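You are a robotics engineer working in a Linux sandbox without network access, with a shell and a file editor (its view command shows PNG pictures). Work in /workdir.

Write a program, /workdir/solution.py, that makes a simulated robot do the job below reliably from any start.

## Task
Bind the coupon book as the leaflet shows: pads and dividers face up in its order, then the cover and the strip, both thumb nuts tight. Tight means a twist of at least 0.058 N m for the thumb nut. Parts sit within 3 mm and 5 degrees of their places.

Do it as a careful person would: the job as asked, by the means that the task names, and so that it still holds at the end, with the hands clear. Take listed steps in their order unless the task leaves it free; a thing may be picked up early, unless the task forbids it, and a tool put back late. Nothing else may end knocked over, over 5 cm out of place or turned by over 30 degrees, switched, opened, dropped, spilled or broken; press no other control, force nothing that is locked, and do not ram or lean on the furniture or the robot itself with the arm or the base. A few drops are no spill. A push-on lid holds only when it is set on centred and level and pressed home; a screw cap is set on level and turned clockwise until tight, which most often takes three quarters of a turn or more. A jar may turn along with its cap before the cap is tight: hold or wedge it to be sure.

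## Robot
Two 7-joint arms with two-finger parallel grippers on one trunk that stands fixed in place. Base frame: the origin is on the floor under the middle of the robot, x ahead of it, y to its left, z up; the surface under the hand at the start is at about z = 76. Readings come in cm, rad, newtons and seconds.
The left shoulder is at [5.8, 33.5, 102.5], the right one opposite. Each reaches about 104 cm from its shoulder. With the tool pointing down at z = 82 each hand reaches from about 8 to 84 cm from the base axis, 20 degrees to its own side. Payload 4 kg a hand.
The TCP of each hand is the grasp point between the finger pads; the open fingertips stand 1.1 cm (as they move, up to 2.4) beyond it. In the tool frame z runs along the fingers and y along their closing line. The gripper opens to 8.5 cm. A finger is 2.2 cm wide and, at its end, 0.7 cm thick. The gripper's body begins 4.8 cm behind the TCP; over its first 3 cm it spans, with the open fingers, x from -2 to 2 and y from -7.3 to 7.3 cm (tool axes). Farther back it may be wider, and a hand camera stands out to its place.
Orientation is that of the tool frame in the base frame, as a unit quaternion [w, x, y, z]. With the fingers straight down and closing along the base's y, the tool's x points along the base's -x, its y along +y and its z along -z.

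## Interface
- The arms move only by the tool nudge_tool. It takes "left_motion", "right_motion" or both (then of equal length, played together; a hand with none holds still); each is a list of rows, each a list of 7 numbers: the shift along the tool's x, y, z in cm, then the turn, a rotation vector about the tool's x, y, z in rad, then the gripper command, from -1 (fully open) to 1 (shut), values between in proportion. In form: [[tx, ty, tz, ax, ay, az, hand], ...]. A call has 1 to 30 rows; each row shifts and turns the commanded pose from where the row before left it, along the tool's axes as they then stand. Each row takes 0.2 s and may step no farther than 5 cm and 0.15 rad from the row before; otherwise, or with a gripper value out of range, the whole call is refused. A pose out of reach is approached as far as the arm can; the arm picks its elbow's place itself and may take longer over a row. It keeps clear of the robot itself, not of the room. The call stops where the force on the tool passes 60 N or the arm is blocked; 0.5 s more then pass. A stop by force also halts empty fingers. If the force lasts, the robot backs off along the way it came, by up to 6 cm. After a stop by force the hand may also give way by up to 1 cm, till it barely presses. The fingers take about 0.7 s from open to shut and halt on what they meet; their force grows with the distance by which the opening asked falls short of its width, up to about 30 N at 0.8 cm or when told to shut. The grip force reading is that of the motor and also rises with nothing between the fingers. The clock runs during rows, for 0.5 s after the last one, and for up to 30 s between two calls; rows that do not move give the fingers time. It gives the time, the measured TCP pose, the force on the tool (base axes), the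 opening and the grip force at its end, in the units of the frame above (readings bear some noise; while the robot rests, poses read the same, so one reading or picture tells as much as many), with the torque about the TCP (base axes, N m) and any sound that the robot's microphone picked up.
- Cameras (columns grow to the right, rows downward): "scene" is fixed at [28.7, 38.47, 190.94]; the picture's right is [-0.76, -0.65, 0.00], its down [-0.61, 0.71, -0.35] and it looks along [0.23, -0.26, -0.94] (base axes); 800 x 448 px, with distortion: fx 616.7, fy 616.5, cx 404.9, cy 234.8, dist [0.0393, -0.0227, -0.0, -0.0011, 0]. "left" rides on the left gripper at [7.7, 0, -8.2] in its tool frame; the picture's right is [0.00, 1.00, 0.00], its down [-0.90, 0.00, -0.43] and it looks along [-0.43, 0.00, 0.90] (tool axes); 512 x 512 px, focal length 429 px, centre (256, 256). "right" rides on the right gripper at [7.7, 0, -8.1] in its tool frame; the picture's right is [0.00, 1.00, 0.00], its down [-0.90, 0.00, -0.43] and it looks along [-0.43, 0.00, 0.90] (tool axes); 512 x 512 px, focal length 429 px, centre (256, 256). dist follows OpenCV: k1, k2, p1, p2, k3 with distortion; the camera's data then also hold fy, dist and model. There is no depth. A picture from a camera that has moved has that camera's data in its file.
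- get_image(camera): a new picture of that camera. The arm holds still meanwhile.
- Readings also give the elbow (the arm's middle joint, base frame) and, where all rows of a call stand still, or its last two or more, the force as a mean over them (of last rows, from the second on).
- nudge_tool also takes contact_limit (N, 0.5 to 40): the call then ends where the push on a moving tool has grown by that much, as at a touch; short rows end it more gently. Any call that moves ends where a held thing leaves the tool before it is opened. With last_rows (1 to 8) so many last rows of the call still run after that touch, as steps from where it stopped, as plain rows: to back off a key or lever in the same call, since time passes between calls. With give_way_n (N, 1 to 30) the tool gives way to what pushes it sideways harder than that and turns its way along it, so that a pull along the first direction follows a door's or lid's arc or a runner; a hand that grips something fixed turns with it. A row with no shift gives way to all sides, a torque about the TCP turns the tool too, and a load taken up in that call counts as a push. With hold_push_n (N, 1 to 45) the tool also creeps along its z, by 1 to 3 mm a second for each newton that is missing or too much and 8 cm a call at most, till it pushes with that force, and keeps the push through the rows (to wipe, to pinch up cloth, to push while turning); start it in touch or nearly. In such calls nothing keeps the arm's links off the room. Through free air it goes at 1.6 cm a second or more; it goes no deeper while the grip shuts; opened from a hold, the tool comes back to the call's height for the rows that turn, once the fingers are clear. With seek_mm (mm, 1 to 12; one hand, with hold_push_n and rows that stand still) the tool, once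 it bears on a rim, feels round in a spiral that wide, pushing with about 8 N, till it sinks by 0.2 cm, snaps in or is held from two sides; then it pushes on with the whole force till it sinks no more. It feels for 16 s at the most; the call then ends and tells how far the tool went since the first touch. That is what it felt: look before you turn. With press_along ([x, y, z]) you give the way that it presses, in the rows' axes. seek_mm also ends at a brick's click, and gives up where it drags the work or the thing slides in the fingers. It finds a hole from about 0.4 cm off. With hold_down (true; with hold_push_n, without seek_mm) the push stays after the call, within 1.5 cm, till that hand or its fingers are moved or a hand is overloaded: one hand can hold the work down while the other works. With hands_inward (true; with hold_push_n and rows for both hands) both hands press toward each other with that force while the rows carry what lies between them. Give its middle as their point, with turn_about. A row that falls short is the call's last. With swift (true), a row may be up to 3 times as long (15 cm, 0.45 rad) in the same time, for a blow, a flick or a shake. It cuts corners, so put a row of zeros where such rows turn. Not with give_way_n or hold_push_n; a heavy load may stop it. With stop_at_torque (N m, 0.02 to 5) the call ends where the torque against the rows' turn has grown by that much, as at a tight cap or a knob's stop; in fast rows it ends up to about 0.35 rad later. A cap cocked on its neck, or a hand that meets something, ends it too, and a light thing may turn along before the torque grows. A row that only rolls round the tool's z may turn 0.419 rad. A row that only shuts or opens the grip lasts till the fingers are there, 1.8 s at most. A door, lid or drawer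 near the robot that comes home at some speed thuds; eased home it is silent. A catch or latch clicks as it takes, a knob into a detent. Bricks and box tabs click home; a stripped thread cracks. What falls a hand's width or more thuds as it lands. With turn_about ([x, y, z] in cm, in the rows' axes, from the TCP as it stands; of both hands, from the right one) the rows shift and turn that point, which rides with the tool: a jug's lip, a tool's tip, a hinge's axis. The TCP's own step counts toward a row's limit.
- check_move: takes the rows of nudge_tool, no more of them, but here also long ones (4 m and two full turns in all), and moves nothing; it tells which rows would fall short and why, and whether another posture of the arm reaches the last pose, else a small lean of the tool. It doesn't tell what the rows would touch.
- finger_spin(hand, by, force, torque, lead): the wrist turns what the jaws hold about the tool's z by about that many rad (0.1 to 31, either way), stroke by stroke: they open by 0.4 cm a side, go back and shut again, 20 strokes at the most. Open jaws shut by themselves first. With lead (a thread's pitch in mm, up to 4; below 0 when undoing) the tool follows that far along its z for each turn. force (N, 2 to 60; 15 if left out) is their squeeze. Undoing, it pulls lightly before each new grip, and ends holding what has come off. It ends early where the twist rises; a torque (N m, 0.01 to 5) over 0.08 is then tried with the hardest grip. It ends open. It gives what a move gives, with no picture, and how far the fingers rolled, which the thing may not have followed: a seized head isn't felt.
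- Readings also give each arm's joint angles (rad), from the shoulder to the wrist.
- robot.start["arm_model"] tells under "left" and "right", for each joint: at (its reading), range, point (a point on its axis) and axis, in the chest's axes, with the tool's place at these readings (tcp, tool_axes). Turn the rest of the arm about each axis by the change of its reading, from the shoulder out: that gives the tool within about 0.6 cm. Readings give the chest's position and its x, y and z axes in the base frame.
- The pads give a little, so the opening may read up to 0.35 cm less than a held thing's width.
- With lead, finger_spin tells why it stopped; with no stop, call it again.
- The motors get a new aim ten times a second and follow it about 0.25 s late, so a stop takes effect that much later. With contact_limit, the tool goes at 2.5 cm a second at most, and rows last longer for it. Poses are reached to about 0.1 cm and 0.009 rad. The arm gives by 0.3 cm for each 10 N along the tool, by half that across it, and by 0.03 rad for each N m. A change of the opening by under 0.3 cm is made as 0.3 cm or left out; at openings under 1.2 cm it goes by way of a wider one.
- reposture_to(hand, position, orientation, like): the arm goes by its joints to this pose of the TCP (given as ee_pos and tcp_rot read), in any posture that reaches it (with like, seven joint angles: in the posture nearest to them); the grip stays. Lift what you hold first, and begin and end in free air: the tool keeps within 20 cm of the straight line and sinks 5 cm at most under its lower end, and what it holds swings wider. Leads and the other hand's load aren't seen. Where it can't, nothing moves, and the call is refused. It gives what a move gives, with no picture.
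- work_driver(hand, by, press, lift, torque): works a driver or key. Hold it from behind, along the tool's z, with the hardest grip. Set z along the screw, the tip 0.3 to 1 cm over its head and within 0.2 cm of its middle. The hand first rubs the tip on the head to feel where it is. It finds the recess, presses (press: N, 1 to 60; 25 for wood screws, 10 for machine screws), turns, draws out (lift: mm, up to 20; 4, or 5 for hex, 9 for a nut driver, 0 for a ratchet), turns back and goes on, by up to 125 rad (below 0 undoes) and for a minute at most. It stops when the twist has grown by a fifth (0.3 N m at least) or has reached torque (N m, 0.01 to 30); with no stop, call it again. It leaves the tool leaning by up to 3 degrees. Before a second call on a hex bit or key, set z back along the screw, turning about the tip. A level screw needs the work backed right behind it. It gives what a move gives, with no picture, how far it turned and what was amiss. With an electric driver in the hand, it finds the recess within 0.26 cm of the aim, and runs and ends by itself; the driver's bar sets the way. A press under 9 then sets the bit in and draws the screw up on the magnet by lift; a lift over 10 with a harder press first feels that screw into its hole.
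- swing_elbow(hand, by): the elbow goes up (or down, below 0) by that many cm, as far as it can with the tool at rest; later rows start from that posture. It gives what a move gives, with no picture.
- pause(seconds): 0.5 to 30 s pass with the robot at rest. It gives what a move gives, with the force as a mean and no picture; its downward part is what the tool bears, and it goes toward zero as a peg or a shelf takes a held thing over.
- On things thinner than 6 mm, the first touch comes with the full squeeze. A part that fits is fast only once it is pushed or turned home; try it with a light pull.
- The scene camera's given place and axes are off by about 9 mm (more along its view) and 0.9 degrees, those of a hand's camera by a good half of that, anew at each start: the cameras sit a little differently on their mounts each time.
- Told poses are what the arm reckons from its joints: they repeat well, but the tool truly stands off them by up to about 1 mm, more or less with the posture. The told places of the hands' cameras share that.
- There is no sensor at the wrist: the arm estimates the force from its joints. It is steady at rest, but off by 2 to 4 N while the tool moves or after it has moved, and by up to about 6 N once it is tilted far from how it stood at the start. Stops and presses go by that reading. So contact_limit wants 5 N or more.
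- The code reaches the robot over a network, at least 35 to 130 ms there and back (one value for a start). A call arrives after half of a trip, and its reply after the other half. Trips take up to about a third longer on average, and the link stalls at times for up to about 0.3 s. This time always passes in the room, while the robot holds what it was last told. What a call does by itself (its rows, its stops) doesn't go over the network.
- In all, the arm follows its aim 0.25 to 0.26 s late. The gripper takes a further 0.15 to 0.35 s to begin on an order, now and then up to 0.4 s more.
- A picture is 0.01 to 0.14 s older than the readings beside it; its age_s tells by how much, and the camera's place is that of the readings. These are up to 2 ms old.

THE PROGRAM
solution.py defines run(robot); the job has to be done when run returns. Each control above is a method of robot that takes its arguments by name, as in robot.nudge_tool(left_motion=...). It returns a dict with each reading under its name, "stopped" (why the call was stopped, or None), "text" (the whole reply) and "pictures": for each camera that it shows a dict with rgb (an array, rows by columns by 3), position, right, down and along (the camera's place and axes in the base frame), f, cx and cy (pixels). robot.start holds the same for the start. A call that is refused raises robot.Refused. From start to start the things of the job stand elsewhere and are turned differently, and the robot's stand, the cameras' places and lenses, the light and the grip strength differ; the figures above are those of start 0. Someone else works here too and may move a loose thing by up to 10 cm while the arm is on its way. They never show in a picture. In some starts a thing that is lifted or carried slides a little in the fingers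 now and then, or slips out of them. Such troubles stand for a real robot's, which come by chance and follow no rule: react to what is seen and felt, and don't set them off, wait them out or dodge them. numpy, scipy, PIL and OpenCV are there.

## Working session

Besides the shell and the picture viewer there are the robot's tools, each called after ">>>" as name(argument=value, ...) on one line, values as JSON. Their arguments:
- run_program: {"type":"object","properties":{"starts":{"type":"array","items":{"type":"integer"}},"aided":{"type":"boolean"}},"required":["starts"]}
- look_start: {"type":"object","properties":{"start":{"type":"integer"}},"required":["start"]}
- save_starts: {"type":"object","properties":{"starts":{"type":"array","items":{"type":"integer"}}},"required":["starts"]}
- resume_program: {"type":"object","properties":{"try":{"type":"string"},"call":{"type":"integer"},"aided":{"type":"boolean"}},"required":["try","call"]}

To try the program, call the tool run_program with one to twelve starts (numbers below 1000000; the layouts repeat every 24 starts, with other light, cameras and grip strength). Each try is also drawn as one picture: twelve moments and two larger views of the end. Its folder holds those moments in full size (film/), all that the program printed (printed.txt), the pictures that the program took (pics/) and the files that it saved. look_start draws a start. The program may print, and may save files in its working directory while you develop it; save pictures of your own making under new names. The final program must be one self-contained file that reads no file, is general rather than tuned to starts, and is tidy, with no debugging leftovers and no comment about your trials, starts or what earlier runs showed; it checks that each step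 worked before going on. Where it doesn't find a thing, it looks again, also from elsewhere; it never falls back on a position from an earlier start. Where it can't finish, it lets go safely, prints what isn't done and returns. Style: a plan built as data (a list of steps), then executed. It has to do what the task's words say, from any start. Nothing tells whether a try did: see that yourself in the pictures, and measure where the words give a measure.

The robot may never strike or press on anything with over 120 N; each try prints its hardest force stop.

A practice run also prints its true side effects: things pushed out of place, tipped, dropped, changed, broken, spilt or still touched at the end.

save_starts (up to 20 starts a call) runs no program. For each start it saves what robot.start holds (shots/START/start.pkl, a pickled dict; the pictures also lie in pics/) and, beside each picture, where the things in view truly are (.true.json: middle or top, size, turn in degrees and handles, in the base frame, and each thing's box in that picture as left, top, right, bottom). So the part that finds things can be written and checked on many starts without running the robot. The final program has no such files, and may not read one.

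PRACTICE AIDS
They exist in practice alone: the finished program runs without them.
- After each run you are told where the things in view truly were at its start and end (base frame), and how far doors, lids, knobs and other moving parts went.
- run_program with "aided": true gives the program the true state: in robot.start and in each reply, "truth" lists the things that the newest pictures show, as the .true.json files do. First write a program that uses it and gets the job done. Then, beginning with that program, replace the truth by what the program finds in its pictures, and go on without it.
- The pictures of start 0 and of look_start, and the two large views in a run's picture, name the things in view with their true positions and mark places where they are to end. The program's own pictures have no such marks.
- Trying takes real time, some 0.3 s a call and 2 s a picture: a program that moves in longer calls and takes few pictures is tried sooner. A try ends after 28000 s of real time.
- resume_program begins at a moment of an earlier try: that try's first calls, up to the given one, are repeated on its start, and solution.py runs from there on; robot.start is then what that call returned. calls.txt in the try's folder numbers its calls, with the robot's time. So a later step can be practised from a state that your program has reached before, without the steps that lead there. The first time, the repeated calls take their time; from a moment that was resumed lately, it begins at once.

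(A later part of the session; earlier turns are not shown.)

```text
   call nudge_tool right 1 [ 35.67  19.29 104.11] F [0.3, 0.4, -0.2] w 8.53 0.0 q [ 1.3  1.   0.3  0.3  0.3  2.  -2.1] t 70.1 None []
   REFUSED reposture_to it found no way there; nothing moved
   call reposture_to right 0 [ 35.67  19.29 104.11] F [0.5, 0.4, -0.1] w 8.53 0.0 q [ 1.3  1.   0.3  0.3  0.3  2.  -2.1] t 71.4 None []
   cannot follow right [ 35.67  19.29 104.11] -> [33.63 20.04 86.09] wind -135 -124 spare 6.1 [ 1.3  1.   0.3  0.3  0.3  2.  -2.1]
   cannot follow right [ 35.67  19.29 104.11] -> [33.63 20.04 86.09] wind -135 -124 spare 6.1 [ 1.3  1.   0.3  0.3  0.3  2.  -2.1]
   cannot follow right [ 35.67  19.29 104.11] -> [33.63 20.04 86.09] wind -135 -124 spare 6.1 [ 1.3  1.   0.3  0.3  0.3  2.  -2.1]
   cannot follow right [ 35.67  19.29 104.11] -> [33.63 20.04 86.09] wind -135 -124 spare 6.1 [ 1.3  1.   0.3  0.3  0.3  2.  -2.1]
   call nudge_tool right 1 [ 35.67  19.29 104.11] F [0.5, 0.4, -0.2] w 8.53 0.2 q [ 1.3  1.   0.3  0.3  0.3  2.  -2.1] t 73.0 None []
   REFUSED reposture_to it found no way there; nothing moved
   call reposture_to right 0 [ 35.67  19.29 104.11] F [0.5, 0.4, -0.2] w 8.53 0.1 q [ 1.3  1.   0.3  0.3  0.3  2.  -2.1] t 74.3 None []
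Traceback (most recent call last):
  File "solution.py", line 880, in run
    DEV["tag"] = "cal"; pilot.look_at(arm, apply(desk.board, (x, 1, 0)), d, yaw, slant)
                        ~~~~~~~~~~~~~^^^^^^^^^^^^^^^^^^^^^^^^^^^^^^^^^^^^^^^^^^^^^^^^^^
  File "solution.py", line 830, in look_at
    raise Trouble(f"the {arm.name} hand can't get a view of the place")
<run_path>.Trouble: the right hand can't get a view of the place

start 8: the program ran to its end; ended at 76 s after 60 calls; force stops 0; side effects: none; picture: runs/017_start8/film.png
truly, at the start (base frame, cm): blue coupon pad middle [40.0, 23.0, 77.7], turned -90.0 degrees; teal tab divider middle [40.0, 58.4, 77.5], turned -90.0 degrees; green coupon pad middle [48.7, 75.5, 77.7], turned -90.0 degrees; brown tab divider middle [48.7, 5.9, 77.5], turned -90.0 degrees; yellow coupon pad middle [40.0, 6.5, 77.7], turned -90.0 degrees; red tab divider middle [31.3, 74.9, 77.5], turned -90.0 degrees; orange coupon pad middle [31.3, 59.0, 77.7], turned -90.0 degrees; white tab divider middle [48.7, 22.4, 77.5], turned -90.0 degrees; pink coupon pad middle [40.0, 75.5, 77.7], turned -90.0 degrees; floral front cover middle [31.3, 23.0, 77.5], turned -90.0 degrees; binding strip middle [48.7, 59.0, 77.5], turned -90.0 degrees; thumb nut middle [31.2, 31.9, 77.2], turned -76.0 degrees; thumb nut middle [50.5, 41.9, 77.2], turned 140.0 degrees; box lid middle [62.0, 4.0, 85.7], turned -90.0 degrees; long marker cap middle [62.1, 73.2, 77.5], turned 83.0 degrees; back cover middle [44.5, 41.0, 79.3], turned -90.0 degrees
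truly, at the end (base frame, cm): blue coupon pad middle [40.0, 23.0, 77.7], turned -90.0 degrees; teal tab divider middle [40.0, 58.4, 77.5], turned -90.0 degrees; green coupon pad middle [48.7, 75.5, 77.7], turned -90.0 degrees; brown tab divider middle [48.7, 5.9, 77.5], turned -90.0 degrees; yellow coupon pad middle [40.0, 6.5, 77.7], turned -90.0 degrees; red tab divider middle [31.3, 74.9, 77.5], turned -90.0 degrees; orange coupon pad middle [31.3, 59.0, 77.7], turned -90.0 degrees; white tab divider middle [48.7, 22.4, 77.5], turned -90.0 degrees; pink coupon pad middle [40.0, 75.5, 77.7], turned -90.0 degrees; floral front cover middle [31.3, 23.0, 77.5], turned -90.0 degrees; binding strip middle [48.7, 59.0, 77.5], turned -90.0 degrees; thumb nut middle [31.2, 31.9, 77.2], turned -76.0 degrees; thumb nut middle [50.5, 41.9, 77.2], turned 140.0 degrees; grey work board middle [39.5, 41.0, 76.7], turned -90.0 degrees; back cover middle [44.5, 41.0, 79.3], turned -90.0 degrees; box lid middle [62.0, 4.0, 85.7], turned -90.0 degrees
truly, parts that move: lemon print bag clip lever turns from 0 (shut) to 20 (open) degrees: -0 at the start, -0 to -0 on the way, -0 at the end
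.4  1.1  0.2  0.7  0.3  1.7 -2.3]
   call nudge_tool right 5 [ 33.52  19.73 103.92] F [1.8, 0.4, -0.4] w 8.53 0.0 q [ 1.3  1.   0.3  0.3  0.3  2.  -2.2] t 69.7 None []
   REFUSED reposture_to it found no way there; nothing moved
   call reposture_to right 0 [ 33.52  19.73 103.96] F [1.9, 0.7, -0.3] w 8.53 0.0 q [ 1.3  1.   0.3  0.3  0.3  2.  -2.2] t 70.8 None []
   cannot follow right [ 33.52  19.73 103.96] -> [31.76 21.59 86.24] wind -138 -126 spare 4.5 [ 1.3  1.   0.3  0.3  0.3  2.  -2.2]
   cannot follow right [ 33.52  19.73 103.96] -> [31.76 21.59 86.24] wind -138 -126 spare 4.5 [ 1.3  1.   0.3  0.3  0.3  2.  -2.2]
   cannot follow right [ 33.52  19.73 103.96] -> [31.76 21.59 86.24] wind -138 -126 spare 4.5 [ 1.3  1.   0.3  0.3  0.3  2.  -2.2]
   cannot follow right [ 33.52  19.73 103.96] -> [31.76 21.59 86.24] wind -138 -126 spare 4.5 [ 1.3  1.   0.3  0.3  0.3  2.  -2.2]
   call nudge_tool right 1 [ 33.52  19.73 103.97] F [1.8, 0.7, -0.2] w 8.53 0.0 q [ 1.3  1.   0.3  0.3  0.3  2.  -2.2] t 72.0 None []
   REFUSED reposture_to it found no way there; nothing moved
   call reposture_to right 0 [ 33.52  19.73 103.96] F [1.8, 0.7, -0.4] w 8.53 0.1 q [ 1.3  1.   0.3  0.3  0.3  2.  -2.2] t 73.2 None []
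   cannot follow right [ 33.52  19.73 103.96] -> [31.57 21.05 86.33] wind -138 -92 spare 8.9 [ 1.3  1.   0.3  0.3  0.3  2.  -2.2]
   cannot follow right [ 33.52  19.73 103.96] -> [31.57 21.05 86.33] wind -138 -92 spare 8.9 [ 1.3  1.   0.3  0.3  0.3  2.  -2.2]
   cannot follow right [ 33.52  19.73 103.96] -> [31.57 21.05 86.33] wind -138 -92 spare 8.9 [ 1.3  1.   0.3  0.3  0.3  2.  -2.2]
   cannot follow right [ 33.52  19.73 103.96] -> [31.57 21.05 86.33] wind -138 -92 spare 8.9 [ 1.3  1.   0.3  0.3  0.3  2.  -2.2]
   call nudge_tool right 1 [ 33.49  19.74 104.09] F [1.8, 0.9, 0.2] w 8.53 0.1 q [ 1.3  1.   0.3  0.3  0.3  2.  -2.2] t 74.3 None []
   REFUSED reposture_to it found no way there; nothing moved
   call reposture_to right 0 [ 33.51  19.72 104.06] F [1.8, 0.8, -0.3] w 8.53 0.0 q [ 1.3  1.   0.3  0.3  0.3  2.  -2.2] t 75.5 None []
Traceback (most recent call last):
  File "solution.py", line 880, in run
    DEV["tag"] = "cal"; pilot.look_at(arm, apply(desk.board, (x, 1, 0)), d, yaw, slant)
                        ~~~~~~~~~~~~~^^^^^^^^^^^^^^^^^^^^^^^^^^^^^^^^^^^^^^^^^^^^^^^^^^
  File "solution.py", line 830, in look_at
    raise Trouble(f"the {arm.name} hand can't get a view of the place")
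<run_path>.Trouble: the right hand can't get a view of the place

start 10: the program ran to its end; ended at 127 s after 74 calls; force stops 0; side effects: none; picture: runs/017_start10/film.png
truly, at the start (base frame, cm): blue coupon pad middle [48.1, -15.5, 77.7], turned -135.0 degrees; teal tab divider middle [73.1, 9.5, 77.5], turned -135.0 degrees; green coupon pad middle [91.4, 15.4, 77.7], turned -135.0 degrees; brown tab divider middle [42.2, -33.8, 77.5], turned -135.0 degrees; yellow coupon pad middle [36.4, -27.2, 77.7], turned -135.0 degrees; red tab divider middle [78.6, 27.3, 77.5], turned -135.0 degrees; orange coupon pad middle [67.4, 16.1, 77.7], turned -135.0 degrees; white tab divider middle [53.8, -22.1, 77.5], turned -135.0 degrees; pink coupon pad middle [85.2, 21.6, 77.7], turned -135.0 degrees; floral front cover middle [41.9, -9.4, 77.5], turned -135.0 degrees; binding strip middle [79.7, 3.8, 77.5], turned -135.0 degrees; thumb nut middle [69.5, -8.1, 77.2], turned -32.0 degrees; thumb nut middle [61.6, 0.4, 77.2], turned -111.0 degrees; box lid middle [50.2, -44.5, 85.7], turned -135.0 degrees; gift box middle [50.2, -44.5, 80.8], turned -135.0 degrees; blue card offcut middle [62.9, -37.5, 76.0], turned -73.0 degrees
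truly, at the end (base frame, cm): blue coupon pad middle [48.1, -15.5, 77.7], turned -135.0 degrees; teal tab divider middle [73.1, 9.5, 77.5], turned -135.0 degrees; brown tab divider middle [42.2, -33.8, 77.5], turned -135.0 degrees; yellow coupon pad middle [36.4, -27.2, 77.7], turned -135.0 degrees; orange coupon pad middle [67.4, 16.1, 77.7], turned -135.0 degrees; white tab divider middle [53.8, -22.1, 77.5], turned -135.0 degrees; floral front cover middle [41.9, -9.4, 77.5], turned -135.0 degrees; binding strip middle [79.7, 3.8, 77.5], turned -135.0 degrees; thumb nut middle [69.5, -8.1, 77.2], turned -32.0 degrees; thumb nut middle [61.6, 0.4, 77.2], turned -111.0 degrees; box lid middle [50.2, -44.5, 85.7], turned -135.0 degrees; gift box middle [50.2, -44.5, 80.8], turned -135.0 degrees; grey work board middle [60.5, -2.5, 76.7], turned -135.0 degrees; blue card offcut middle [62.9, -37.5, 76.0], turned -73.0 degrees; back cover middle [64.0, -6.0, 79.3], turned -135.0 degrees; book leaflet middle [76.7, -18.9, 89.3], turned -135.0 degrees
truly, parts that move: top right drawer cabinet drawer slides from 0 (shut) to 315 (open) mm: 0 at the start, 0 to 0 on the way, 0 at the end
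 1.4 -2.8 -1.5  0.9]
   cannot follow right [ 44.3  -15.02  85.8 ] -> [ 42.77 -24.87  88.  ] wind -127 148 spare 15.5 [ 0.9  0.9  0.2  1.4 -2.8 -1.5  0.9]
   call nudge_tool right 7 [ 44.36 -15.04 104.09] F [-0.2, 0.6, -2.2] w 8.53 0.0 q [ 0.9  0.7  0.2  1.2 -2.7 -1.8  1. ] t 74.9 None []
   call reposture_to right 0 [ 42.73 -24.87 104.03] F [0.3, -1.4, 0.5] w 8.53 0.1 q [ 1.   0.5  1.5  1.7 -0.7  1.7 -3.1] t 88.3 None []
   call nudge_tool right 6 [ 42.86 -24.81  87.95] F [0.4, -0.3, 0.8] w 8.53 0.1 q [ 0.8  0.8  1.4  2.  -1.   1.4 -2.7] t 90.1 None []
   [pic 10 run]
   cannot follow right [ 42.82 -24.84  87.97] -> [ 44.41 -15.09  81.8 ] wind 148 -148 spare 11.6 [ 0.8  0.8  1.4  2.  -1.   1.4 -2.7]
   cannot follow right [ 42.82 -24.84  87.97] -> [ 44.41 -15.09  81.8 ] wind 148 -148 spare 11.6 [ 0.8  0.8  1.4  2.  -1.   1.4 -2.7]
   cannot follow right [ 42.82 -24.84  87.97] -> [ 44.41 -15.09  81.8 ] wind 148 -148 spare 11.6 [ 0.8  0.8  1.4  2.  -1.   1.4 -2.7]
   cannot follow right [ 42.82 -24.84  87.97] -> [ 44.41 -15.09  81.8 ] wind 148 -148 spare 11.6 [ 0.8  0.8  1.4  2.  -1.   1.4 -2.7]
   call nudge_tool right 6 [ 42.79 -24.86 104.1 ] F [-0.7, -0.3, -0.1] w 8.53 0.1 q [ 1.   0.6  1.6  1.7 -0.8  1.7 -3. ] t 92.6 None []
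   call reposture_to right 0 [ 44.39 -15.15 103.95] F [-0.4, -0.9, -2.2] w 8.53 0.1 q [ 0.8  0.8  0.1  1.1 -2.6 -2.   0.6] t 106.5 None []
   call nudge_tool right 8 [ 44.42 -15.06  81.83] F [1.3, 1.1, -1.1] w 8.53 0.1 q [ 0.8  1.1  0.   1.2 -2.6 -1.7  0.4] t 108.7 None []
   [pic 11 run]
   cannot follow right [ 44.41 -15.08  81.82] -> [ 38.52 -21.41  91.35] wind -148 147 spare 11.5 [ 0.8  1.1  0.   1.2 -2.6 -1.7  0.4]
   cannot follow right [ 44.41 -15.08  81.82] -> [ 38.52 -21.41  91.35] wind -148 147 spare 11.5 [ 0.8  1.1  0.   1.2 -2.6 -1.7  0.4]
   cannot follow right [ 44.41 -15.08  81.82] -> [ 38.52 -21.41  91.35] wind -148 147 spare 11.5 [ 0.8  1.1  0.   1.2 -2.6 -1.7  0.4]
   cannot follow right [ 44.41 -15.08  81.82] -> [ 38.52 -21.41  91.35] wind -148 147 spare 11.5 [ 0.8  1.1  0.   1.2 -2.6 -1.7  0.4]
   call nudge_tool right 8 [ 44.4  -15.09 104.06] F [1.1, 0.2, -3.4] w 8.53 0.0 q [ 0.8  0.8  0.1  1.1 -2.6 -2.   0.6] t 111.4 None []
   call reposture_to right 0 [ 38.5  -21.45 104.02] F [-0.1, 0.5, -0.8] w 8.53 0.0 q [-1.6 -0.6 -1.3  1.8 -0.7  1.5 -2.8] t 125.3 None []
   call nudge_tool right 5 [ 38.51 -21.38  91.28] F [-0.2, -0.7, -0.1] w 8.53 0.1 q [-1.8 -0.8 -1.4  2.1 -0.9  1.2 -2.6] t 126.9 None []
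   [pic 12 run]

start 11: the program ran to its end; ended at 101 s after 62 calls; force stops 0; side effects: none; picture: runs/017_start11/film.png
truly, at the start (base frame, cm): blue coupon pad middle [51.6, -4.9, 77.7], turned -135.0 degrees; teal tab divider middle [76.6, 20.1, 77.5], turned -135.0 degrees; green coupon pad middle [94.9, 26.0, 77.7], turned -135.0 degrees; brown tab divider middle [45.7, -23.2, 77.5], turned -135.0 degrees; yellow coupon pad middle [40.0, -16.6, 77.7], turned -135.0 degrees; red tab divider middle [82.2, 37.9, 77.5], turned -135.0 degrees; orange coupon pad middle [70.9, 26.7, 77.7], turned -135.0 degrees; white tab divider middle [57.3, -11.5, 77.5], turned -135.0 degrees; pink coupon pad middle [88.7, 32.2, 77.7], turned -135.0 degrees; floral front cover middle [45.5, 1.2, 77.5], turned -135.0 degrees; binding strip middle [83.2, 14.4, 77.5], turned -135.0 degrees; thumb nut middle [57.4, 18.5, 77.2], turned 47.0 degrees; thumb nut middle [64.6, 9.8, 77.2], turned -172.0 degrees; box lid middle [53.7, -33.9, 85.7], turned -135.0 degrees; grey work board middle [64.0, 8.1, 76.7], turned -135.0 degrees; back cover middle [67.5, 4.6, 79.3], turned -135.0 degrees
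truly, at the end (base frame, cm): blue coupon pad middle [51.6, -4.9, 77.7], turned -135.0 degrees; teal tab divider middle [76.6, 20.1, 77.5], turned -135.0 degrees; green coupon pad middle [94.9, 26.0, 77.7], turned -135.0 degrees; brown tab divider middle [45.7, -23.2, 77.5], turned -135.0 degrees; yellow coupon pad middle [40.0, -16.6, 77.7], turned -135.0 degrees; red tab divider middle [82.2, 37.9, 77.5], turned -135.0 degrees; orange coupon pad middle [70.9, 26.7, 77.7], turned -135.0 degrees; white tab divider middle [57.3, -11.5, 77.5], turned -135.0 degrees; pink coupon pad middle [88.7, 32.2, 77.7], turned -135.0 degrees; floral front cover middle [45.5, 1.2, 77.5], turned -135.0 degrees; binding strip middle [83.2, 14.4, 77.5], turned -135.0 degrees; thumb nut middle [57.4, 18.5, 77.2], turned 47.0 degrees; thumb nut middle [64.6, 9.8, 77.2], turned -172.0 degrees; box lid middle [53.7, -33.9, 85.7], turned -135.0 degrees; gift box middle [53.7, -33.9, 80.8], turned -135.0 degrees; blue card offcut middle [66.4, -26.9, 76.0], turned -73.0 degrees
0.1 -0.2  1.9 -0.1  1.3 -0.1] t 43.5 None []
   call nudge_tool left 9 [ 25.79  53.56 109.54] F [-0.7, -0.8, -0.1] w 8.53 0.0 q [-0.8 -0.1  0.   1.8 -0.   1.4 -0.8] t 45.9 None []
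   call nudge_tool right 21 [48.5  -7.2  88.98] F [-0.3, -0.7, -1.7] w 8.53 0.0 q [ 1.1  1.1  1.   1.  -0.3  1.7 -2.1] t 50.8 None []
   [pic 8 run]
   cannot follow right [48.45 -7.17 88.95] -> [47.68 -5.53 85.79] wind -147 -130 spare 6.4 [ 1.1  1.1  1.   1.  -0.3  1.7 -2.1]
   cannot follow right [48.45 -7.17 88.95] -> [47.68 -5.53 85.79] wind -147 -130 spare 6.4 [ 1.1  1.1  1.   1.  -0.3  1.7 -2.1]
   cannot follow right [48.45 -7.17 88.95] -> [47.68 -5.53 85.79] wind -147 -130 spare 6.4 [ 1.1  1.1  1.   1.  -0.3  1.7 -2.1]
   cannot follow right [48.45 -7.17 88.95] -> [47.68 -5.53 85.79] wind -147 -130 spare 6.4 [ 1.1  1.1  1.   1.  -0.3  1.7 -2.1]
   call nudge_tool right 6 [ 48.6   -7.18 104.2 ] F [0.4, -0.3, 0.1] w 8.53 0.1 q [ 0.9  0.9  0.5  0.7  0.1  2.1 -2.3] t 54.2 None []
   call reposture_to right 0 [ 47.58  -5.75 103.84] F [0.4, 0.8, 0.5] w 8.53 0.0 q [ 1.1  1.   0.7  0.7 -3.  -2.1  1.3] t 71.1 None []
   call nudge_tool right 7 [47.66 -5.53 85.84] F [0.2, 1.0, -0.4] w 8.53 0.0 q [ 0.9  1.1  0.2  0.9 -2.8 -1.7  0.9] t 73.1 None []
   [pic 9 run]
   cannot follow right [47.67 -5.53 85.82] -> [ 46.2  -15.36  87.97] wind -131 135 spare 19.4 [ 0.9  1.1  0.2  0.9 -2.8 -1.7  0.9]
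   cannot follow right [47.67 -5.53 85.82] -> [ 46.2  -15.36  87.97] wind -131 135 spare 19.4 [ 0.9  1.1  0.2  0.9 -2.8 -1.7  0.9]
   cannot follow right [47.67 -5.53 85.82] -> [ 46.2  -15.36  87.97] wind -131 135 spare 19.4 [ 0.9  1.1  0.2  0.9 -2.8 -1.7  0.9]
   cannot follow right [47.67 -5.53 85.82] -> [ 46.2  -15.36  87.97] wind -131 135 spare 19.4 [ 0.9  1.1  0.2  0.9 -2.8 -1.7  0.9]
   call nudge_tool right 7 [ 47.74  -5.64 103.42] F [-0.4, 0.9, 0.5] w 8.53 0.0 q [ 1.1  1.   0.7  0.7 -3.1 -2.1  1.3] t 76.1 None []
   call reposture_to right 0 [ 46.26 -15.36 104.03] F [-1.0, -0.4, -0.8] w 8.53 0.1 q [ 0.6  0.3  0.6  1.6  2.6 -1.4 -0.5] t 93.5 None []
   call nudge_tool right 6 [ 46.08 -15.42  87.91] F [-0.2, 0.4, 0.3] w 8.53 0.1 q [ 0.6  0.5  0.5  1.9  2.4 -1.  -0.2] t 95.4 None []
   [pic 10 run]
   call nudge_tool right 10 [50.57 -9.   83.7 ] F [-0.7, 0.7, 0.3] w 8.53 0.1 q [ 0.7  1.2  0.6  0.7  2.8 -1.9 -0.6] t 98.1 None []
   [pic 11 run]
   call nudge_tool right 8 [ 41.82 -11.88  91.36] F [0.9, 1.2, 0.3] w 8.53 0.1 q [ 1.1  0.4  0.8  1.9  2.8 -0.8 -0.4] t 100.4 None []
   [pic 12 run]

start 13: the program ran to its end; ended at 136 s after 85 calls; force stops 0; side effects: none; picture: runs/017_start13/film.png
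truly, at the start (base frame, cm): blue coupon pad middle [40.0, 18.0, 77.7], turned -90.0 degrees; teal tab divider middle [40.0, 53.4, 77.5], turned -90.0 degrees; green coupon pad middle [48.7, 70.5, 77.7], turned -90.0 degrees; brown tab divider middle [48.7, 0.9, 77.5], turned -90.0 degrees; yellow coupon pad middle [40.0, 1.5, 77.7], turned -90.0 degrees; red tab divider middle [31.3, 69.9, 77.5], turned -90.0 degrees; orange coupon pad middle [31.3, 54.0, 77.7], turned -90.0 degrees; white tab divider middle [48.7, 17.4, 77.5], turned -90.0 degrees; pink coupon pad middle [40.0, 70.5, 77.7], turned -90.0 degrees; floral front cover middle [31.3, 18.0, 77.5], turned -90.0 degrees; binding strip middle [48.7, 54.0, 77.5], turned -90.0 degrees; thumb nut middle [49.2, 26.9, 77.2], turned 89.0 degrees; box lid middle [62.0, -1.0, 85.7], turned -90.0 degrees; long marker cap middle [62.1, 68.2, 77.5], turned 83.0 degrees; lilac crystal pen middle [65.5, 69.8, 77.4], turned 85.0 degrees; white pencil middle [67.5, 68.7, 77.4], turned 83.0 degrees
truly, at the end (base frame, cm): blue coupon pad middle [40.0, 18.0, 77.7], turned -90.0 degrees; teal tab divider middle [40.0, 53.4, 77.5], turned -90.0 degrees; green coupon pad middle [48.7, 70.5, 77.7], turned -90.0 degrees; brown tab divider middle [48.7, 0.9, 77.5], turned -90.0 degrees; yellow coupon pad middle [40.0, 1.5, 77.7], turned -90.0 degrees; red tab divider middle [31.3, 69.9, 77.5], turned -90.0 degrees; orange coupon pad middle [31.3, 54.0, 77.7], turned -90.0 degrees; white tab divider middle [48.7, 17.4, 77.5], turned -90.0 degrees; pink coupon pad middle [40.0, 70.5, 77.7], turned -90.0 degrees; floral front cover middle [31.3, 18.0, 77.5], turned -90.0 degrees; thumb nut middle [49.2, 26.9, 77.2],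 turned 89.0 degrees; thumb nut middle [28.7, 30.7, 77.2], turned 137.0 degrees; grey work board middle [39.5, 36.0, 76.7], turned -90.0 degrees; back cover middle [44.5, 36.0, 79.3], turned -90.0 degrees; box lid middle [62.0, -1.0, 85.7], turned -90.0 degrees; book leaflet middle [62.6, 35.9, 89.3], turned -90.0 degrees
truly, parts that move: lemon print bag clip lever turns from 0 (shut) to 20 (open) degrees: -0 at the start, -0 to -0 on the way, -0 at the end; grey floral bag clip lever turns from 0 (shut) to 20 (open) degrees: -0 at the start, -0 to -0 on the way, -0 at the end
113.1 None []
   call reposture_to right 0 [ 34.49  15.87 104.01] F [-0.4, 2.8, -1.2] w 8.53 0.1 q [ 1.5  1.1  0.2  0.5 -2.5 -2.1  1. ] t 130.5 None []
   cannot follow right [ 34.49  15.87 104.01] -> [34.43 15.88 82.04] wind -141 -141 spare 3.7 [ 1.5  1.1  0.2  0.5 -2.5 -2.1  1. ]
   cannot follow right [ 34.49  15.87 104.01] -> [33.63 15.1  81.96] wind -141 -106 spare 8.4 [ 1.5  1.1  0.2  0.5 -2.5 -2.1  1. ]
   cannot follow right [ 34.49  15.87 104.01] -> [33.63 15.1  81.96] wind -141 -106 spare 8.4 [ 1.5  1.1  0.2  0.5 -2.5 -2.1  1. ]
   cannot follow right [ 34.49  15.87 104.01] -> [33.63 15.1  81.96] wind -141 -106 spare 8.4 [ 1.5  1.1  0.2  0.5 -2.5 -2.1  1. ]
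   cannot follow right [ 34.49  15.87 104.01] -> [33.63 15.1  81.96] wind -141 -106 spare 8.4 [ 1.5  1.1  0.2  0.5 -2.5 -2.1  1. ]
   call nudge_tool right 1 [ 34.48  15.87 104.02] F [-0.3, 2.8, -1.2] w 8.53 0.0 q [ 1.5  1.1  0.2  0.5 -2.5 -2.1  1. ] t 131.9 None []
   REFUSED reposture_to it found no way there; nothing moved
   call reposture_to right 0 [ 34.48  15.87 104.01] F [-0.3, 2.8, -1.3] w 8.53 0.0 q [ 1.5  1.1  0.2  0.5 -2.5 -2.1  1. ] t 133.1 None []
   cannot follow right [ 34.48  15.87 104.01] -> [34.03 15.34 82.16] wind -141 -146 spare 6.3 [ 1.5  1.1  0.2  0.5 -2.5 -2.1  1. ]
   cannot follow right [ 34.48  15.87 104.01] -> [34.03 15.34 82.16] wind -141 -146 spare 6.3 [ 1.5  1.1  0.2  0.5 -2.5 -2.1  1. ]
   cannot follow right [ 34.48  15.87 104.01] -> [34.03 15.34 82.16] wind -141 -146 spare 6.3 [ 1.5  1.1  0.2  0.5 -2.5 -2.1  1. ]
   cannot follow right [ 34.48  15.87 104.01] -> [34.03 15.34 82.16] wind -141 -146 spare 6.3 [ 1.5  1.1  0.2  0.5 -2.5 -2.1  1. ]
   call nudge_tool right 1 [ 34.48  15.87 104.01] F [-0.2, 2.8, -1.3] w 8.53 0.1 q [ 1.5  1.1  0.2  0.5 -2.5 -2.1  1. ] t 134.3 None []
   call reposture_to right 0 [ 33.98  15.33 104.03] F [0.3, 1.9, -1.4] w 8.53 0.1 q [ 1.5  1.   0.2  0.7 -2.5 -1.9  0.8] t 135.7 None []
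   cannot follow right [ 33.98  15.33 104.03] -> [34.03 15.34 82.16] wind -145 -146 spare 6.3 [ 1.5  1.   0.2  0.7 -2.5 -1.9  0.8]
Traceback (most recent call last):
  File "solution.py", line 880, in run
    DEV["tag"] = "cal"; pilot.look_at(arm, apply(desk.board, (x, 1, 0)), d, yaw, slant)
                        ~~~~~~~~~~~~~^^^^^^^^^^^^^^^^^^^^^^^^^^^^^^^^^^^^^^^^^^^^^^^^^^
  File "solution.py", line 830, in look_at
    raise Trouble(f"the {arm.name} hand can't get a view of the place")
<run_path>.Trouble: the right hand can't get a view of the place

start 16: the program ran to its end; ended at 102 s after 73 calls; force stops 0; side effects: none; picture: runs/017_start16/film.png
truly, at the start (base frame, cm): blue coupon pad middle [40.0, 23.0, 77.7], turned -90.0 degrees; teal tab divider middle [40.0, 58.4, 77.5], turned -90.0 degrees; green coupon pad middle [48.7, 75.5, 77.7], turned -90.0 degrees; brown tab divider middle [48.7, 5.9, 77.5], turned -90.0 degrees; yellow coupon pad middle [40.0, 6.5, 77.7], turned -90.0 degrees; red tab divider middle [31.3, 74.9, 77.5], turned -90.0 degrees; orange coupon pad middle [31.3, 59.0, 77.7], turned -90.0 degrees; white tab divider middle [48.7, 22.4, 77.5], turned -90.0 degrees; pink coupon pad middle [40.0, 75.5, 77.7], turned -90.0 degrees; floral front cover middle [31.3, 23.0, 77.5], turned -90.0 degrees; binding strip middle [48.7, 59.0, 77.5], turned -90.0 degrees; thumb nut middle [38.9, 44.6, 77.2], turned -71.0 degrees; thumb nut middle [27.1, 39.9, 77.2], turned -32.0 degrees; box lid middle [62.0, 4.0, 85.7], turned -90.0 degrees; back cover middle [44.5, 41.0, 79.3], turned -90.0 degrees; grey work board middle [39.5, 41.0, 76.7], turned -90.0 degrees
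truly, at the end (base frame, cm): blue coupon pad middle [40.0, 23.0, 77.7], turned -90.0 degrees; teal tab divider middle [40.0, 58.4, 77.5], turned -90.0 degrees; green coupon pad middle [48.7, 75.5, 77.7], turned -90.0 degrees; brown tab divider middle [48.7, 5.9, 77.5], turned -90.0 degrees; yellow coupon pad middle [40.0, 6.5, 77.7], turned -90.0 degrees; red tab divider middle [31.3, 74.9, 77.5], turned -90.0 degrees; orange coupon pad middle [31.3, 59.0, 77.7], turned -90.0 degrees; white tab divider middle [48.7, 22.4, 77.5], turned -90.0 degrees; pink coupon pad middle [40.0, 75.5, 77.7], turned -90.0 degrees; floral front cover middle [31.3, 23.0, 77.5], turned -90.0 degrees; binding strip middle [48.7, 59.0, 77.5], turned -90.0 degrees; thumb nut middle [38.9, 44.6, 77.2], turned -71.0 degrees; thumb nut middle [27.1, 39.9, 77.2], turned -32.0 degrees; box lid middle [62.0, 4.0, 85.7], turned -90.0 degrees; gift box middle [62.0, 4.0, 80.8], turned -90.0 degrees; back cover middle [44.5, 41.0, 79.3], turned -90.0 degrees
truly, parts that move: lemon print bag clip lever turns from 0 (shut) to 20 (open) degrees: -0 at the start, -0 to -0 on the way, -0 at the end; grey floral bag clip lever turns from 0 (shut) to 20 (open) degrees: -0 at the start, -0 to -0 on the way, -0 at the end
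3.0 [-2.2 -0.9 -2.7  1.1 -0.6  1.4  2.9]
   call nudge_tool right 6 [ 41.98  15.99 104.02] F [0.8, -1.3, 0.3] w 8.5 0.0 q [-2.3 -0.8 -2.7  0.7 -0.6  1.8  2.7] t 95.5 None []
   REFUSED reposture_to it found no way there; nothing moved
   call reposture_to right 0 [ 41.95  16.01 103.95] F [0.7, -1.4, 0.7] w 8.5 0.1 q [-2.3 -0.8 -2.7  0.7 -0.6  1.8  2.7] t 96.7 None []
   cannot follow right [ 41.95  16.01 103.95] -> [34.29 21.87 81.96] wind 146 -115 spare 5.4 [-2.3 -0.8 -2.7  0.7 -0.6  1.8  2.7]
   cannot follow right [ 41.95  16.01 103.95] -> [34.29 21.87 81.96] wind 146 -115 spare 5.4 [-2.3 -0.8 -2.7  0.7 -0.6  1.8  2.7]
   cannot follow right [ 41.95  16.01 103.95] -> [34.29 21.87 81.96] wind 146 -115 spare 5.4 [-2.3 -0.8 -2.7  0.7 -0.6  1.8  2.7]
   cannot follow right [ 41.95  16.01 103.95] -> [34.29 21.87 81.96] wind 146 -115 spare 5.4 [-2.3 -0.8 -2.7  0.7 -0.6  1.8  2.7]
   call nudge_tool right 1 [ 41.95  16.01 103.96] F [0.8, -1.4, 0.7] w 8.5 0.1 q [-2.3 -0.8 -2.7  0.7 -0.6  1.8  2.7] t 98.0 None []
   REFUSED reposture_to it found no way there; nothing moved
   call reposture_to right 0 [ 41.95  16.01 103.96] F [0.8, -1.3, 0.6] w 8.5 0.1 q [-2.3 -0.8 -2.7  0.7 -0.6  1.8  2.7] t 99.2 None []
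   cannot follow right [ 41.95  16.01 103.96] -> [34.61 20.81 82.82] wind 146 -63 spare 11.2 [-2.3 -0.8 -2.7  0.7 -0.6  1.8  2.7]
   cannot follow right [ 41.95  16.01 103.96] -> [34.61 20.81 82.82] wind 146 -63 spare 11.2 [-2.3 -0.8 -2.7  0.7 -0.6  1.8  2.7]
   cannot follow right [ 41.95  16.01 103.96] -> [34.61 20.81 82.82] wind 146 -63 spare 11.2 [-2.3 -0.8 -2.7  0.7 -0.6  1.8  2.7]
   cannot follow right [ 41.95  16.01 103.96] -> [34.61 20.81 82.82] wind 146 -63 spare 11.2 [-2.3 -0.8 -2.7  0.7 -0.6  1.8  2.7]
   call nudge_tool right 1 [ 41.98  16.01 104.06] F [0.8, -0.4, 0.6] w 8.5 0.0 q [-2.3 -0.8 -2.7  0.7 -0.6  1.8  2.7] t 100.5 None []
   REFUSED reposture_to it found no way there; nothing moved
   call reposture_to right 0 [ 41.98  16.02 104.06] F [0.8, -0.3, 0.6] w 8.5 0.0 q [-2.3 -0.8 -2.7  0.7 -0.6  1.8  2.7] t 101.7 None []
Traceback (most recent call last):
  File "solution.py", line 880, in run
    DEV["tag"] = "cal"; pilot.look_at(arm, apply(desk.board, (x, 1, 0)), d, yaw, slant)
                        ~~~~~~~~~~~~~^^^^^^^^^^^^^^^^^^^^^^^^^^^^^^^^^^^^^^^^^^^^^^^^^^
  File "solution.py", line 830, in look_at
    raise Trouble(f"the {arm.name} hand can't get a view of the place")
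<run_path>.Trouble: the right hand can't get a view of the place

start 18: the program ran to its end; ended at 155 s after 89 calls; force stops 0; side effects: none; picture: runs/017_start18/film.png
truly, at the start (base frame, cm): blue coupon pad middle [45.0, 18.0, 77.7], turned -90.0 degrees; teal tab divider middle [45.0, 53.4, 77.5], turned -90.0 degrees; green coupon pad middle [53.7, 70.5, 77.7], turned -90.0 degrees; brown tab divider middle [53.7, 0.9, 77.5], turned -90.0 degrees; yellow coupon pad middle [45.0, 1.5, 77.7], turned -90.0 degrees; red tab divider middle [36.3, 69.9, 77.5], turned -90.0 degrees; orange coupon pad middle [36.3, 54.0, 77.7], turned -90.0 degrees; white tab divider middle [53.7, 17.4, 77.5], turned -90.0 degrees; pink coupon pad middle [45.0, 70.5, 77.7], turned -90.0 degrees; floral front cover middle [36.3, 18.0, 77.5], turned -90.0 degrees; binding strip middle [53.7, 54.0, 77.5], turned -90.0 degrees; thumb nut middle [32.9, 41.3, 77.2], turned -43.0 degrees; thumb nut middle [41.8, 40.4, 77.2], turned -117.0 degrees; box lid middle [67.0, -1.0, 85.7], turned -90.0 degrees; gift box middle [67.0, -1.0, 80.8], turned -90.0 degrees; grey work board middle [44.5, 36.0, 76.7], turned -90.0 degrees
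truly, at the end (base frame, cm): blue coupon pad middle [45.0, 18.0, 77.7], turned -90.0 degrees; teal tab divider middle [45.0, 53.4, 77.5], turned -90.0 degrees; brown tab divider middle [53.7, 0.9, 77.5], turned -90.0 degrees; yellow coupon pad middle [45.0, 1.5, 77.7], turned -90.0 degrees; orange coupon pad middle [36.3, 54.0, 77.7], turned -90.0 degrees; white tab divider middle [53.7, 17.4, 77.5], turned -90.0 degrees; floral front cover middle [36.3, 18.0, 77.5], turned -90.0 degrees; binding strip middle [53.7, 54.0, 77.5], turned -90.0 degrees; thumb nut middle [32.9, 41.3, 77.2], turned -43.0 degrees; thumb nut middle [41.8, 40.4, 77.2], turned -117.0 degrees; box lid middle [67.0, -1.0, 85.7], turned -90.0 degrees; gift box middle [67.0, -1.0, 80.8], turned -90.0 degrees; grey work board middle [44.5, 36.0, 76.7], turned -90.0 degrees; back cover middle [49.5, 36.0, 79.3], turned -90.0 degrees; blue card offcut middle [71.0, 13.0, 76.0], turned -28.0 degrees; book leaflet middle [67.6, 35.9, 89.3], turned -90.0 degrees
truly, parts that move: lemon print bag clip lever turns from 0 (shut) to 20 (open) degrees: -0 at the start, -0 to -0 on the way, -0 at the end; grey floral bag clip lever turns from 0 (shut) to 20 (open) degrees: -0 at the start, -0 to -0 on the way, -0 at the end; top right drawer cabinet drawer slides from 0 (shut) to 315 (open) mm: 0 at the start, 0 to 0 on the way, 0 at the end
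 1.   0.4  0.4  2.5 -2.1 -0.6]
   cannot follow right [ 44.41  11.18 103.99] -> [36.4  16.64 82.01] wind 148 -104 spare 6.5 [ 0.8  1.   0.4  0.4  2.5 -2.1 -0.6]
   cannot follow right [ 44.41  11.18 103.99] -> [36.4  16.64 82.01] wind 148 -104 spare 6.5 [ 0.8  1.   0.4  0.4  2.5 -2.1 -0.6]
   call nudge_tool right 1 [ 44.41  11.18 104.  ] F [2.9, -0.9, -0.2] w 8.52 0.1 q [ 0.8  1.   0.4  0.4  2.5 -2.1 -0.6] t 99.1 None []
   REFUSED reposture_to it found no way there; nothing moved
   call reposture_to right 0 [ 44.41  11.18 104.  ] F [2.9, -0.9, -0.2] w 8.52 0.0 q [ 0.8  1.   0.4  0.4  2.5 -2.1 -0.6] t 100.4 None []
   cannot follow right [ 44.41  11.18 104.  ] -> [36.76 16.85 82.19] wind 148 -144 spare 4.2 [ 0.8  1.   0.4  0.4  2.5 -2.1 -0.6]
   cannot follow right [ 44.41  11.18 104.  ] -> [36.76 16.85 82.19] wind 148 -144 spare 4.2 [ 0.8  1.   0.4  0.4  2.5 -2.1 -0.6]
   cannot follow right [ 44.41  11.18 104.  ] -> [36.76 16.85 82.19] wind 148 -144 spare 4.2 [ 0.8  1.   0.4  0.4  2.5 -2.1 -0.6]
   cannot follow right [ 44.41  11.18 104.  ] -> [36.76 16.85 82.19] wind 148 -144 spare 4.2 [ 0.8  1.   0.4  0.4  2.5 -2.1 -0.6]
   call nudge_tool right 1 [ 44.41  11.18 104.  ] F [3.2, -0.7, -0.1] w 8.52 0.1 q [ 0.8  1.   0.4  0.4  2.5 -2.1 -0.6] t 102.0 None []
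   call reposture_to right 0 [ 36.73  16.84 104.  ] F [1.8, 0.1, -0.2] w 8.52 0.1 q [ 1.5  1.1  0.4  0.5 -2.6 -1.9  0.9] t 126.5 None []
   call nudge_tool right 8 [36.74 16.89 82.16] F [1.9, -0.3, 0.1] w 8.52 0.1 q [ 1.5  1.3  0.4  0.8 -2.7 -1.6  0.6] t 128.8 None []
   [pic 11 run]
   cannot follow right [36.75 16.87 82.17] -> [38.44  7.46 91.09] wind -144 143 spare 23.3 [ 1.5  1.3  0.4  0.8 -2.7 -1.6  0.6]
   cannot follow right [36.75 16.87 82.17] -> [38.44  7.46 91.09] wind -144 143 spare 23.3 [ 1.5  1.3  0.4  0.8 -2.7 -1.6  0.6]
   cannot follow right [36.75 16.87 82.17] -> [38.44  7.46 91.09] wind -144 143 spare 23.3 [ 1.5  1.3  0.4  0.8 -2.7 -1.6  0.6]
   cannot follow right [36.75 16.87 82.17] -> [38.44  7.46 91.09] wind -144 143 spare 23.3 [ 1.5  1.3  0.4  0.8 -2.7 -1.6  0.6]
   call nudge_tool right 8 [ 36.74  16.87 104.  ] F [0.5, -0.1, 0.0] w 8.52 0.0 q [ 1.5  1.1  0.4  0.5 -2.6 -1.9  0.9] t 131.9 None []
   call reposture_to right 0 [ 38.43   7.45 104.01] F [0.6, -0.7, -1.7] w 8.52 0.1 q [-1.6 -0.8 -1.6  1.4 -1.1  1.6 -3.1] t 152.5 None []
   call nudge_tool right 5 [38.35  7.46 91.06] F [0.5, -2.3, -0.2] w 8.52 0.2 q [-1.7 -0.9 -1.7  1.7 -1.2  1.4 -2.9] t 154.3 None []
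   [pic 12 run]

start 27: the program ran to its end; ended at 129 s after 81 calls; force stops 0; side effects: none; picture: runs/017_start27/film.png
truly, at the start (base frame, cm): blue coupon pad middle [48.1, -8.5, 77.7], turned -135.0 degrees; teal tab divider middle [73.1, 16.6, 77.5], turned -135.0 degrees; green coupon pad middle [91.4, 22.5, 77.7], turned -135.0 degrees; brown tab divider middle [42.1, -26.7, 77.5], turned -135.0 degrees; yellow coupon pad middle [36.4, -20.1, 77.7], turned -135.0 degrees; red tab divider middle [78.6, 34.4, 77.5], turned -135.0 degrees; orange coupon pad middle [67.4, 23.1, 77.7], turned -135.0 degrees; white tab divider middle [53.8, -15.1, 77.5], turned -135.0 degrees; pink coupon pad middle [85.2, 28.7, 77.7], turned -135.0 degrees; floral front cover middle [41.9, -2.3, 77.5], turned -135.0 degrees; binding strip middle [79.7, 10.8, 77.5], turned -135.0 degrees; thumb nut middle [61.7, 12.4, 77.2], turned 44.0 degrees; thumb nut middle [53.8, 0.6, 77.2], turned 36.0 degrees; box lid middle [50.2, -37.5, 85.7], turned -135.0 degrees; gift box middle [50.2, -37.5, 80.8], turned -135.0 degrees; blue card offcut middle [62.9, -30.4, 76.0], turned -73.0 degrees
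truly, at the end (base frame, cm): blue coupon pad middle [48.1, -8.5, 77.7], turned -135.0 degrees; teal tab divider middle [73.1, 16.6, 77.5], turned -135.0 degrees; brown tab divider middle [42.1, -26.7, 77.5], turned -135.0 degrees; yellow coupon pad middle [36.4, -20.1, 77.7], turned -135.0 degrees; red tab divider middle [78.6, 34.4, 77.5], turned -135.0 degrees; orange coupon pad middle [67.4, 23.1, 77.7], turned -135.0 degrees; white tab divider middle [53.8, -15.1, 77.5], turned -135.0 degrees; pink coupon pad middle [85.2, 28.7, 77.7], turned -135.0 degrees; floral front cover middle [41.9, -2.3, 77.5], turned -135.0 degrees; thumb nut middle [61.7, 12.4, 77.2], turned 44.0 degrees; thumb nut middle [53.8, 0.6, 77.2], turned 36.0 degrees; grey work board middle [60.5, 4.6, 76.7], turned -135.0 degrees; box lid middle [50.2, -37.5, 85.7], turned -135.0 degrees; back cover middle [64.0, 1.1, 79.3], turned -135.0 degrees; gift box middle [50.2, -37.5, 80.8], turned -135.0 degrees; blue card offcut middle [62.9, -30.4, 76.0], turned -73.0 degrees
truly, parts that move: top right drawer cabinet drawer slides from 0 (shut) to 315 (open) mm: 0 at the start, 0 to 0 on the way, 0 at the end
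1.1  1.1  1.7  2.  -1.2  1.7 -2.8]
   cannot follow right [ 42.23 -15.12  87.99] -> [46.69 -8.68 83.82] wind 134 128 spare 6.0 [ 1.1  1.1  1.7  2.  -1.2  1.7 -2.8]
   cannot follow right [ 42.23 -15.12  87.99] -> [46.69 -8.68 83.82] wind 134 128 spare 6.0 [ 1.1  1.1  1.7  2.  -1.2  1.7 -2.8]
   call nudge_tool right 6 [ 42.24 -15.11 104.03] F [-2.2, -1.8, -2.2] w 8.5 0.0 q [ 1.2  0.8  1.9  1.7 -1.   1.9 -3.1] t 92.5 None []
   REFUSED reposture_to it found no way there; nothing moved
   call reposture_to right 0 [ 42.24 -15.12 103.97] F [-2.2, -1.8, -2.4] w 8.5 0.1 q [ 1.2  0.8  1.9  1.7 -1.   1.9 -3.1] t 93.6 None []
   cannot follow right [ 42.24 -15.12 103.97] -> [42.17 -5.34 81.99] wind 134 -126 spare 9.8 [ 1.2  0.8  1.9  1.7 -1.   1.9 -3.1]
   cannot follow right [ 42.24 -15.12 103.97] -> [42.17 -5.34 81.99] wind 134 -126 spare 9.8 [ 1.2  0.8  1.9  1.7 -1.   1.9 -3.1]
   cannot follow right [ 42.24 -15.12 103.97] -> [42.17 -5.34 81.99] wind 134 -126 spare 9.8 [ 1.2  0.8  1.9  1.7 -1.   1.9 -3.1]
   cannot follow right [ 42.24 -15.12 103.97] -> [42.17 -5.34 81.99] wind 134 -126 spare 9.8 [ 1.2  0.8  1.9  1.7 -1.   1.9 -3.1]
   call nudge_tool right 1 [ 42.24 -15.12 103.98] F [-2.2, -1.8, -2.3] w 8.5 0.1 q [ 1.2  0.8  1.9  1.7 -1.   1.9 -3.1] t 94.7 None []
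   call reposture_to right 0 [ 42.16  -5.3  104.  ] F [-2.6, -3.9, -0.8] w 8.5 0.1 q [ 1.2  0.9  0.5  1.  -2.7 -2.   1.2] t 109.1 None []
   call nudge_tool right 8 [42.11 -5.37 81.98] F [-2.0, -1.2, 0.8] w 8.5 0.0 q [ 1.1  1.2  0.3  1.1 -2.8 -1.6  0.9] t 111.3 None []
   [pic 11 run]
   cannot follow right [42.14 -5.36 81.99] -> [37.87 -9.92 91.15] wind -126 150 spare 19.8 [ 1.1  1.2  0.3  1.1 -2.8 -1.6  0.9]
   cannot follow right [42.14 -5.36 81.99] -> [37.87 -9.92 91.15] wind -126 150 spare 19.8 [ 1.1  1.2  0.3  1.1 -2.8 -1.6  0.9]
   cannot follow right [42.14 -5.36 81.99] -> [37.87 -9.92 91.15] wind -126 150 spare 19.8 [ 1.1  1.2  0.3  1.1 -2.8 -1.6  0.9]
   cannot follow right [42.14 -5.36 81.99] -> [37.87 -9.92 91.15] wind -126 150 spare 19.8 [ 1.1  1.2  0.3  1.1 -2.8 -1.6  0.9]
   call nudge_tool right 8 [ 42.13  -5.35 104.07] F [-3.2, -1.9, -0.2] w 8.5 0.0 q [ 1.1  0.9  0.3  1.  -2.7 -2.   1.1] t 113.9 None []
   call reposture_to right 0 [ 37.88  -9.9  103.99] F [-2.3, -1.1, -0.4] w 8.5 0.0 q [-1.6 -1.  -1.2  1.6 -0.8  1.7 -2.6] t 127.7 None []
   call nudge_tool right 5 [37.86 -9.92 91.15] F [0.0, -1.4, 0.9] w 8.5 0.2 q [-1.6 -1.2 -1.3  1.8 -1.   1.5 -2.5] t 129.3 None []
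   [pic 12 run]
```

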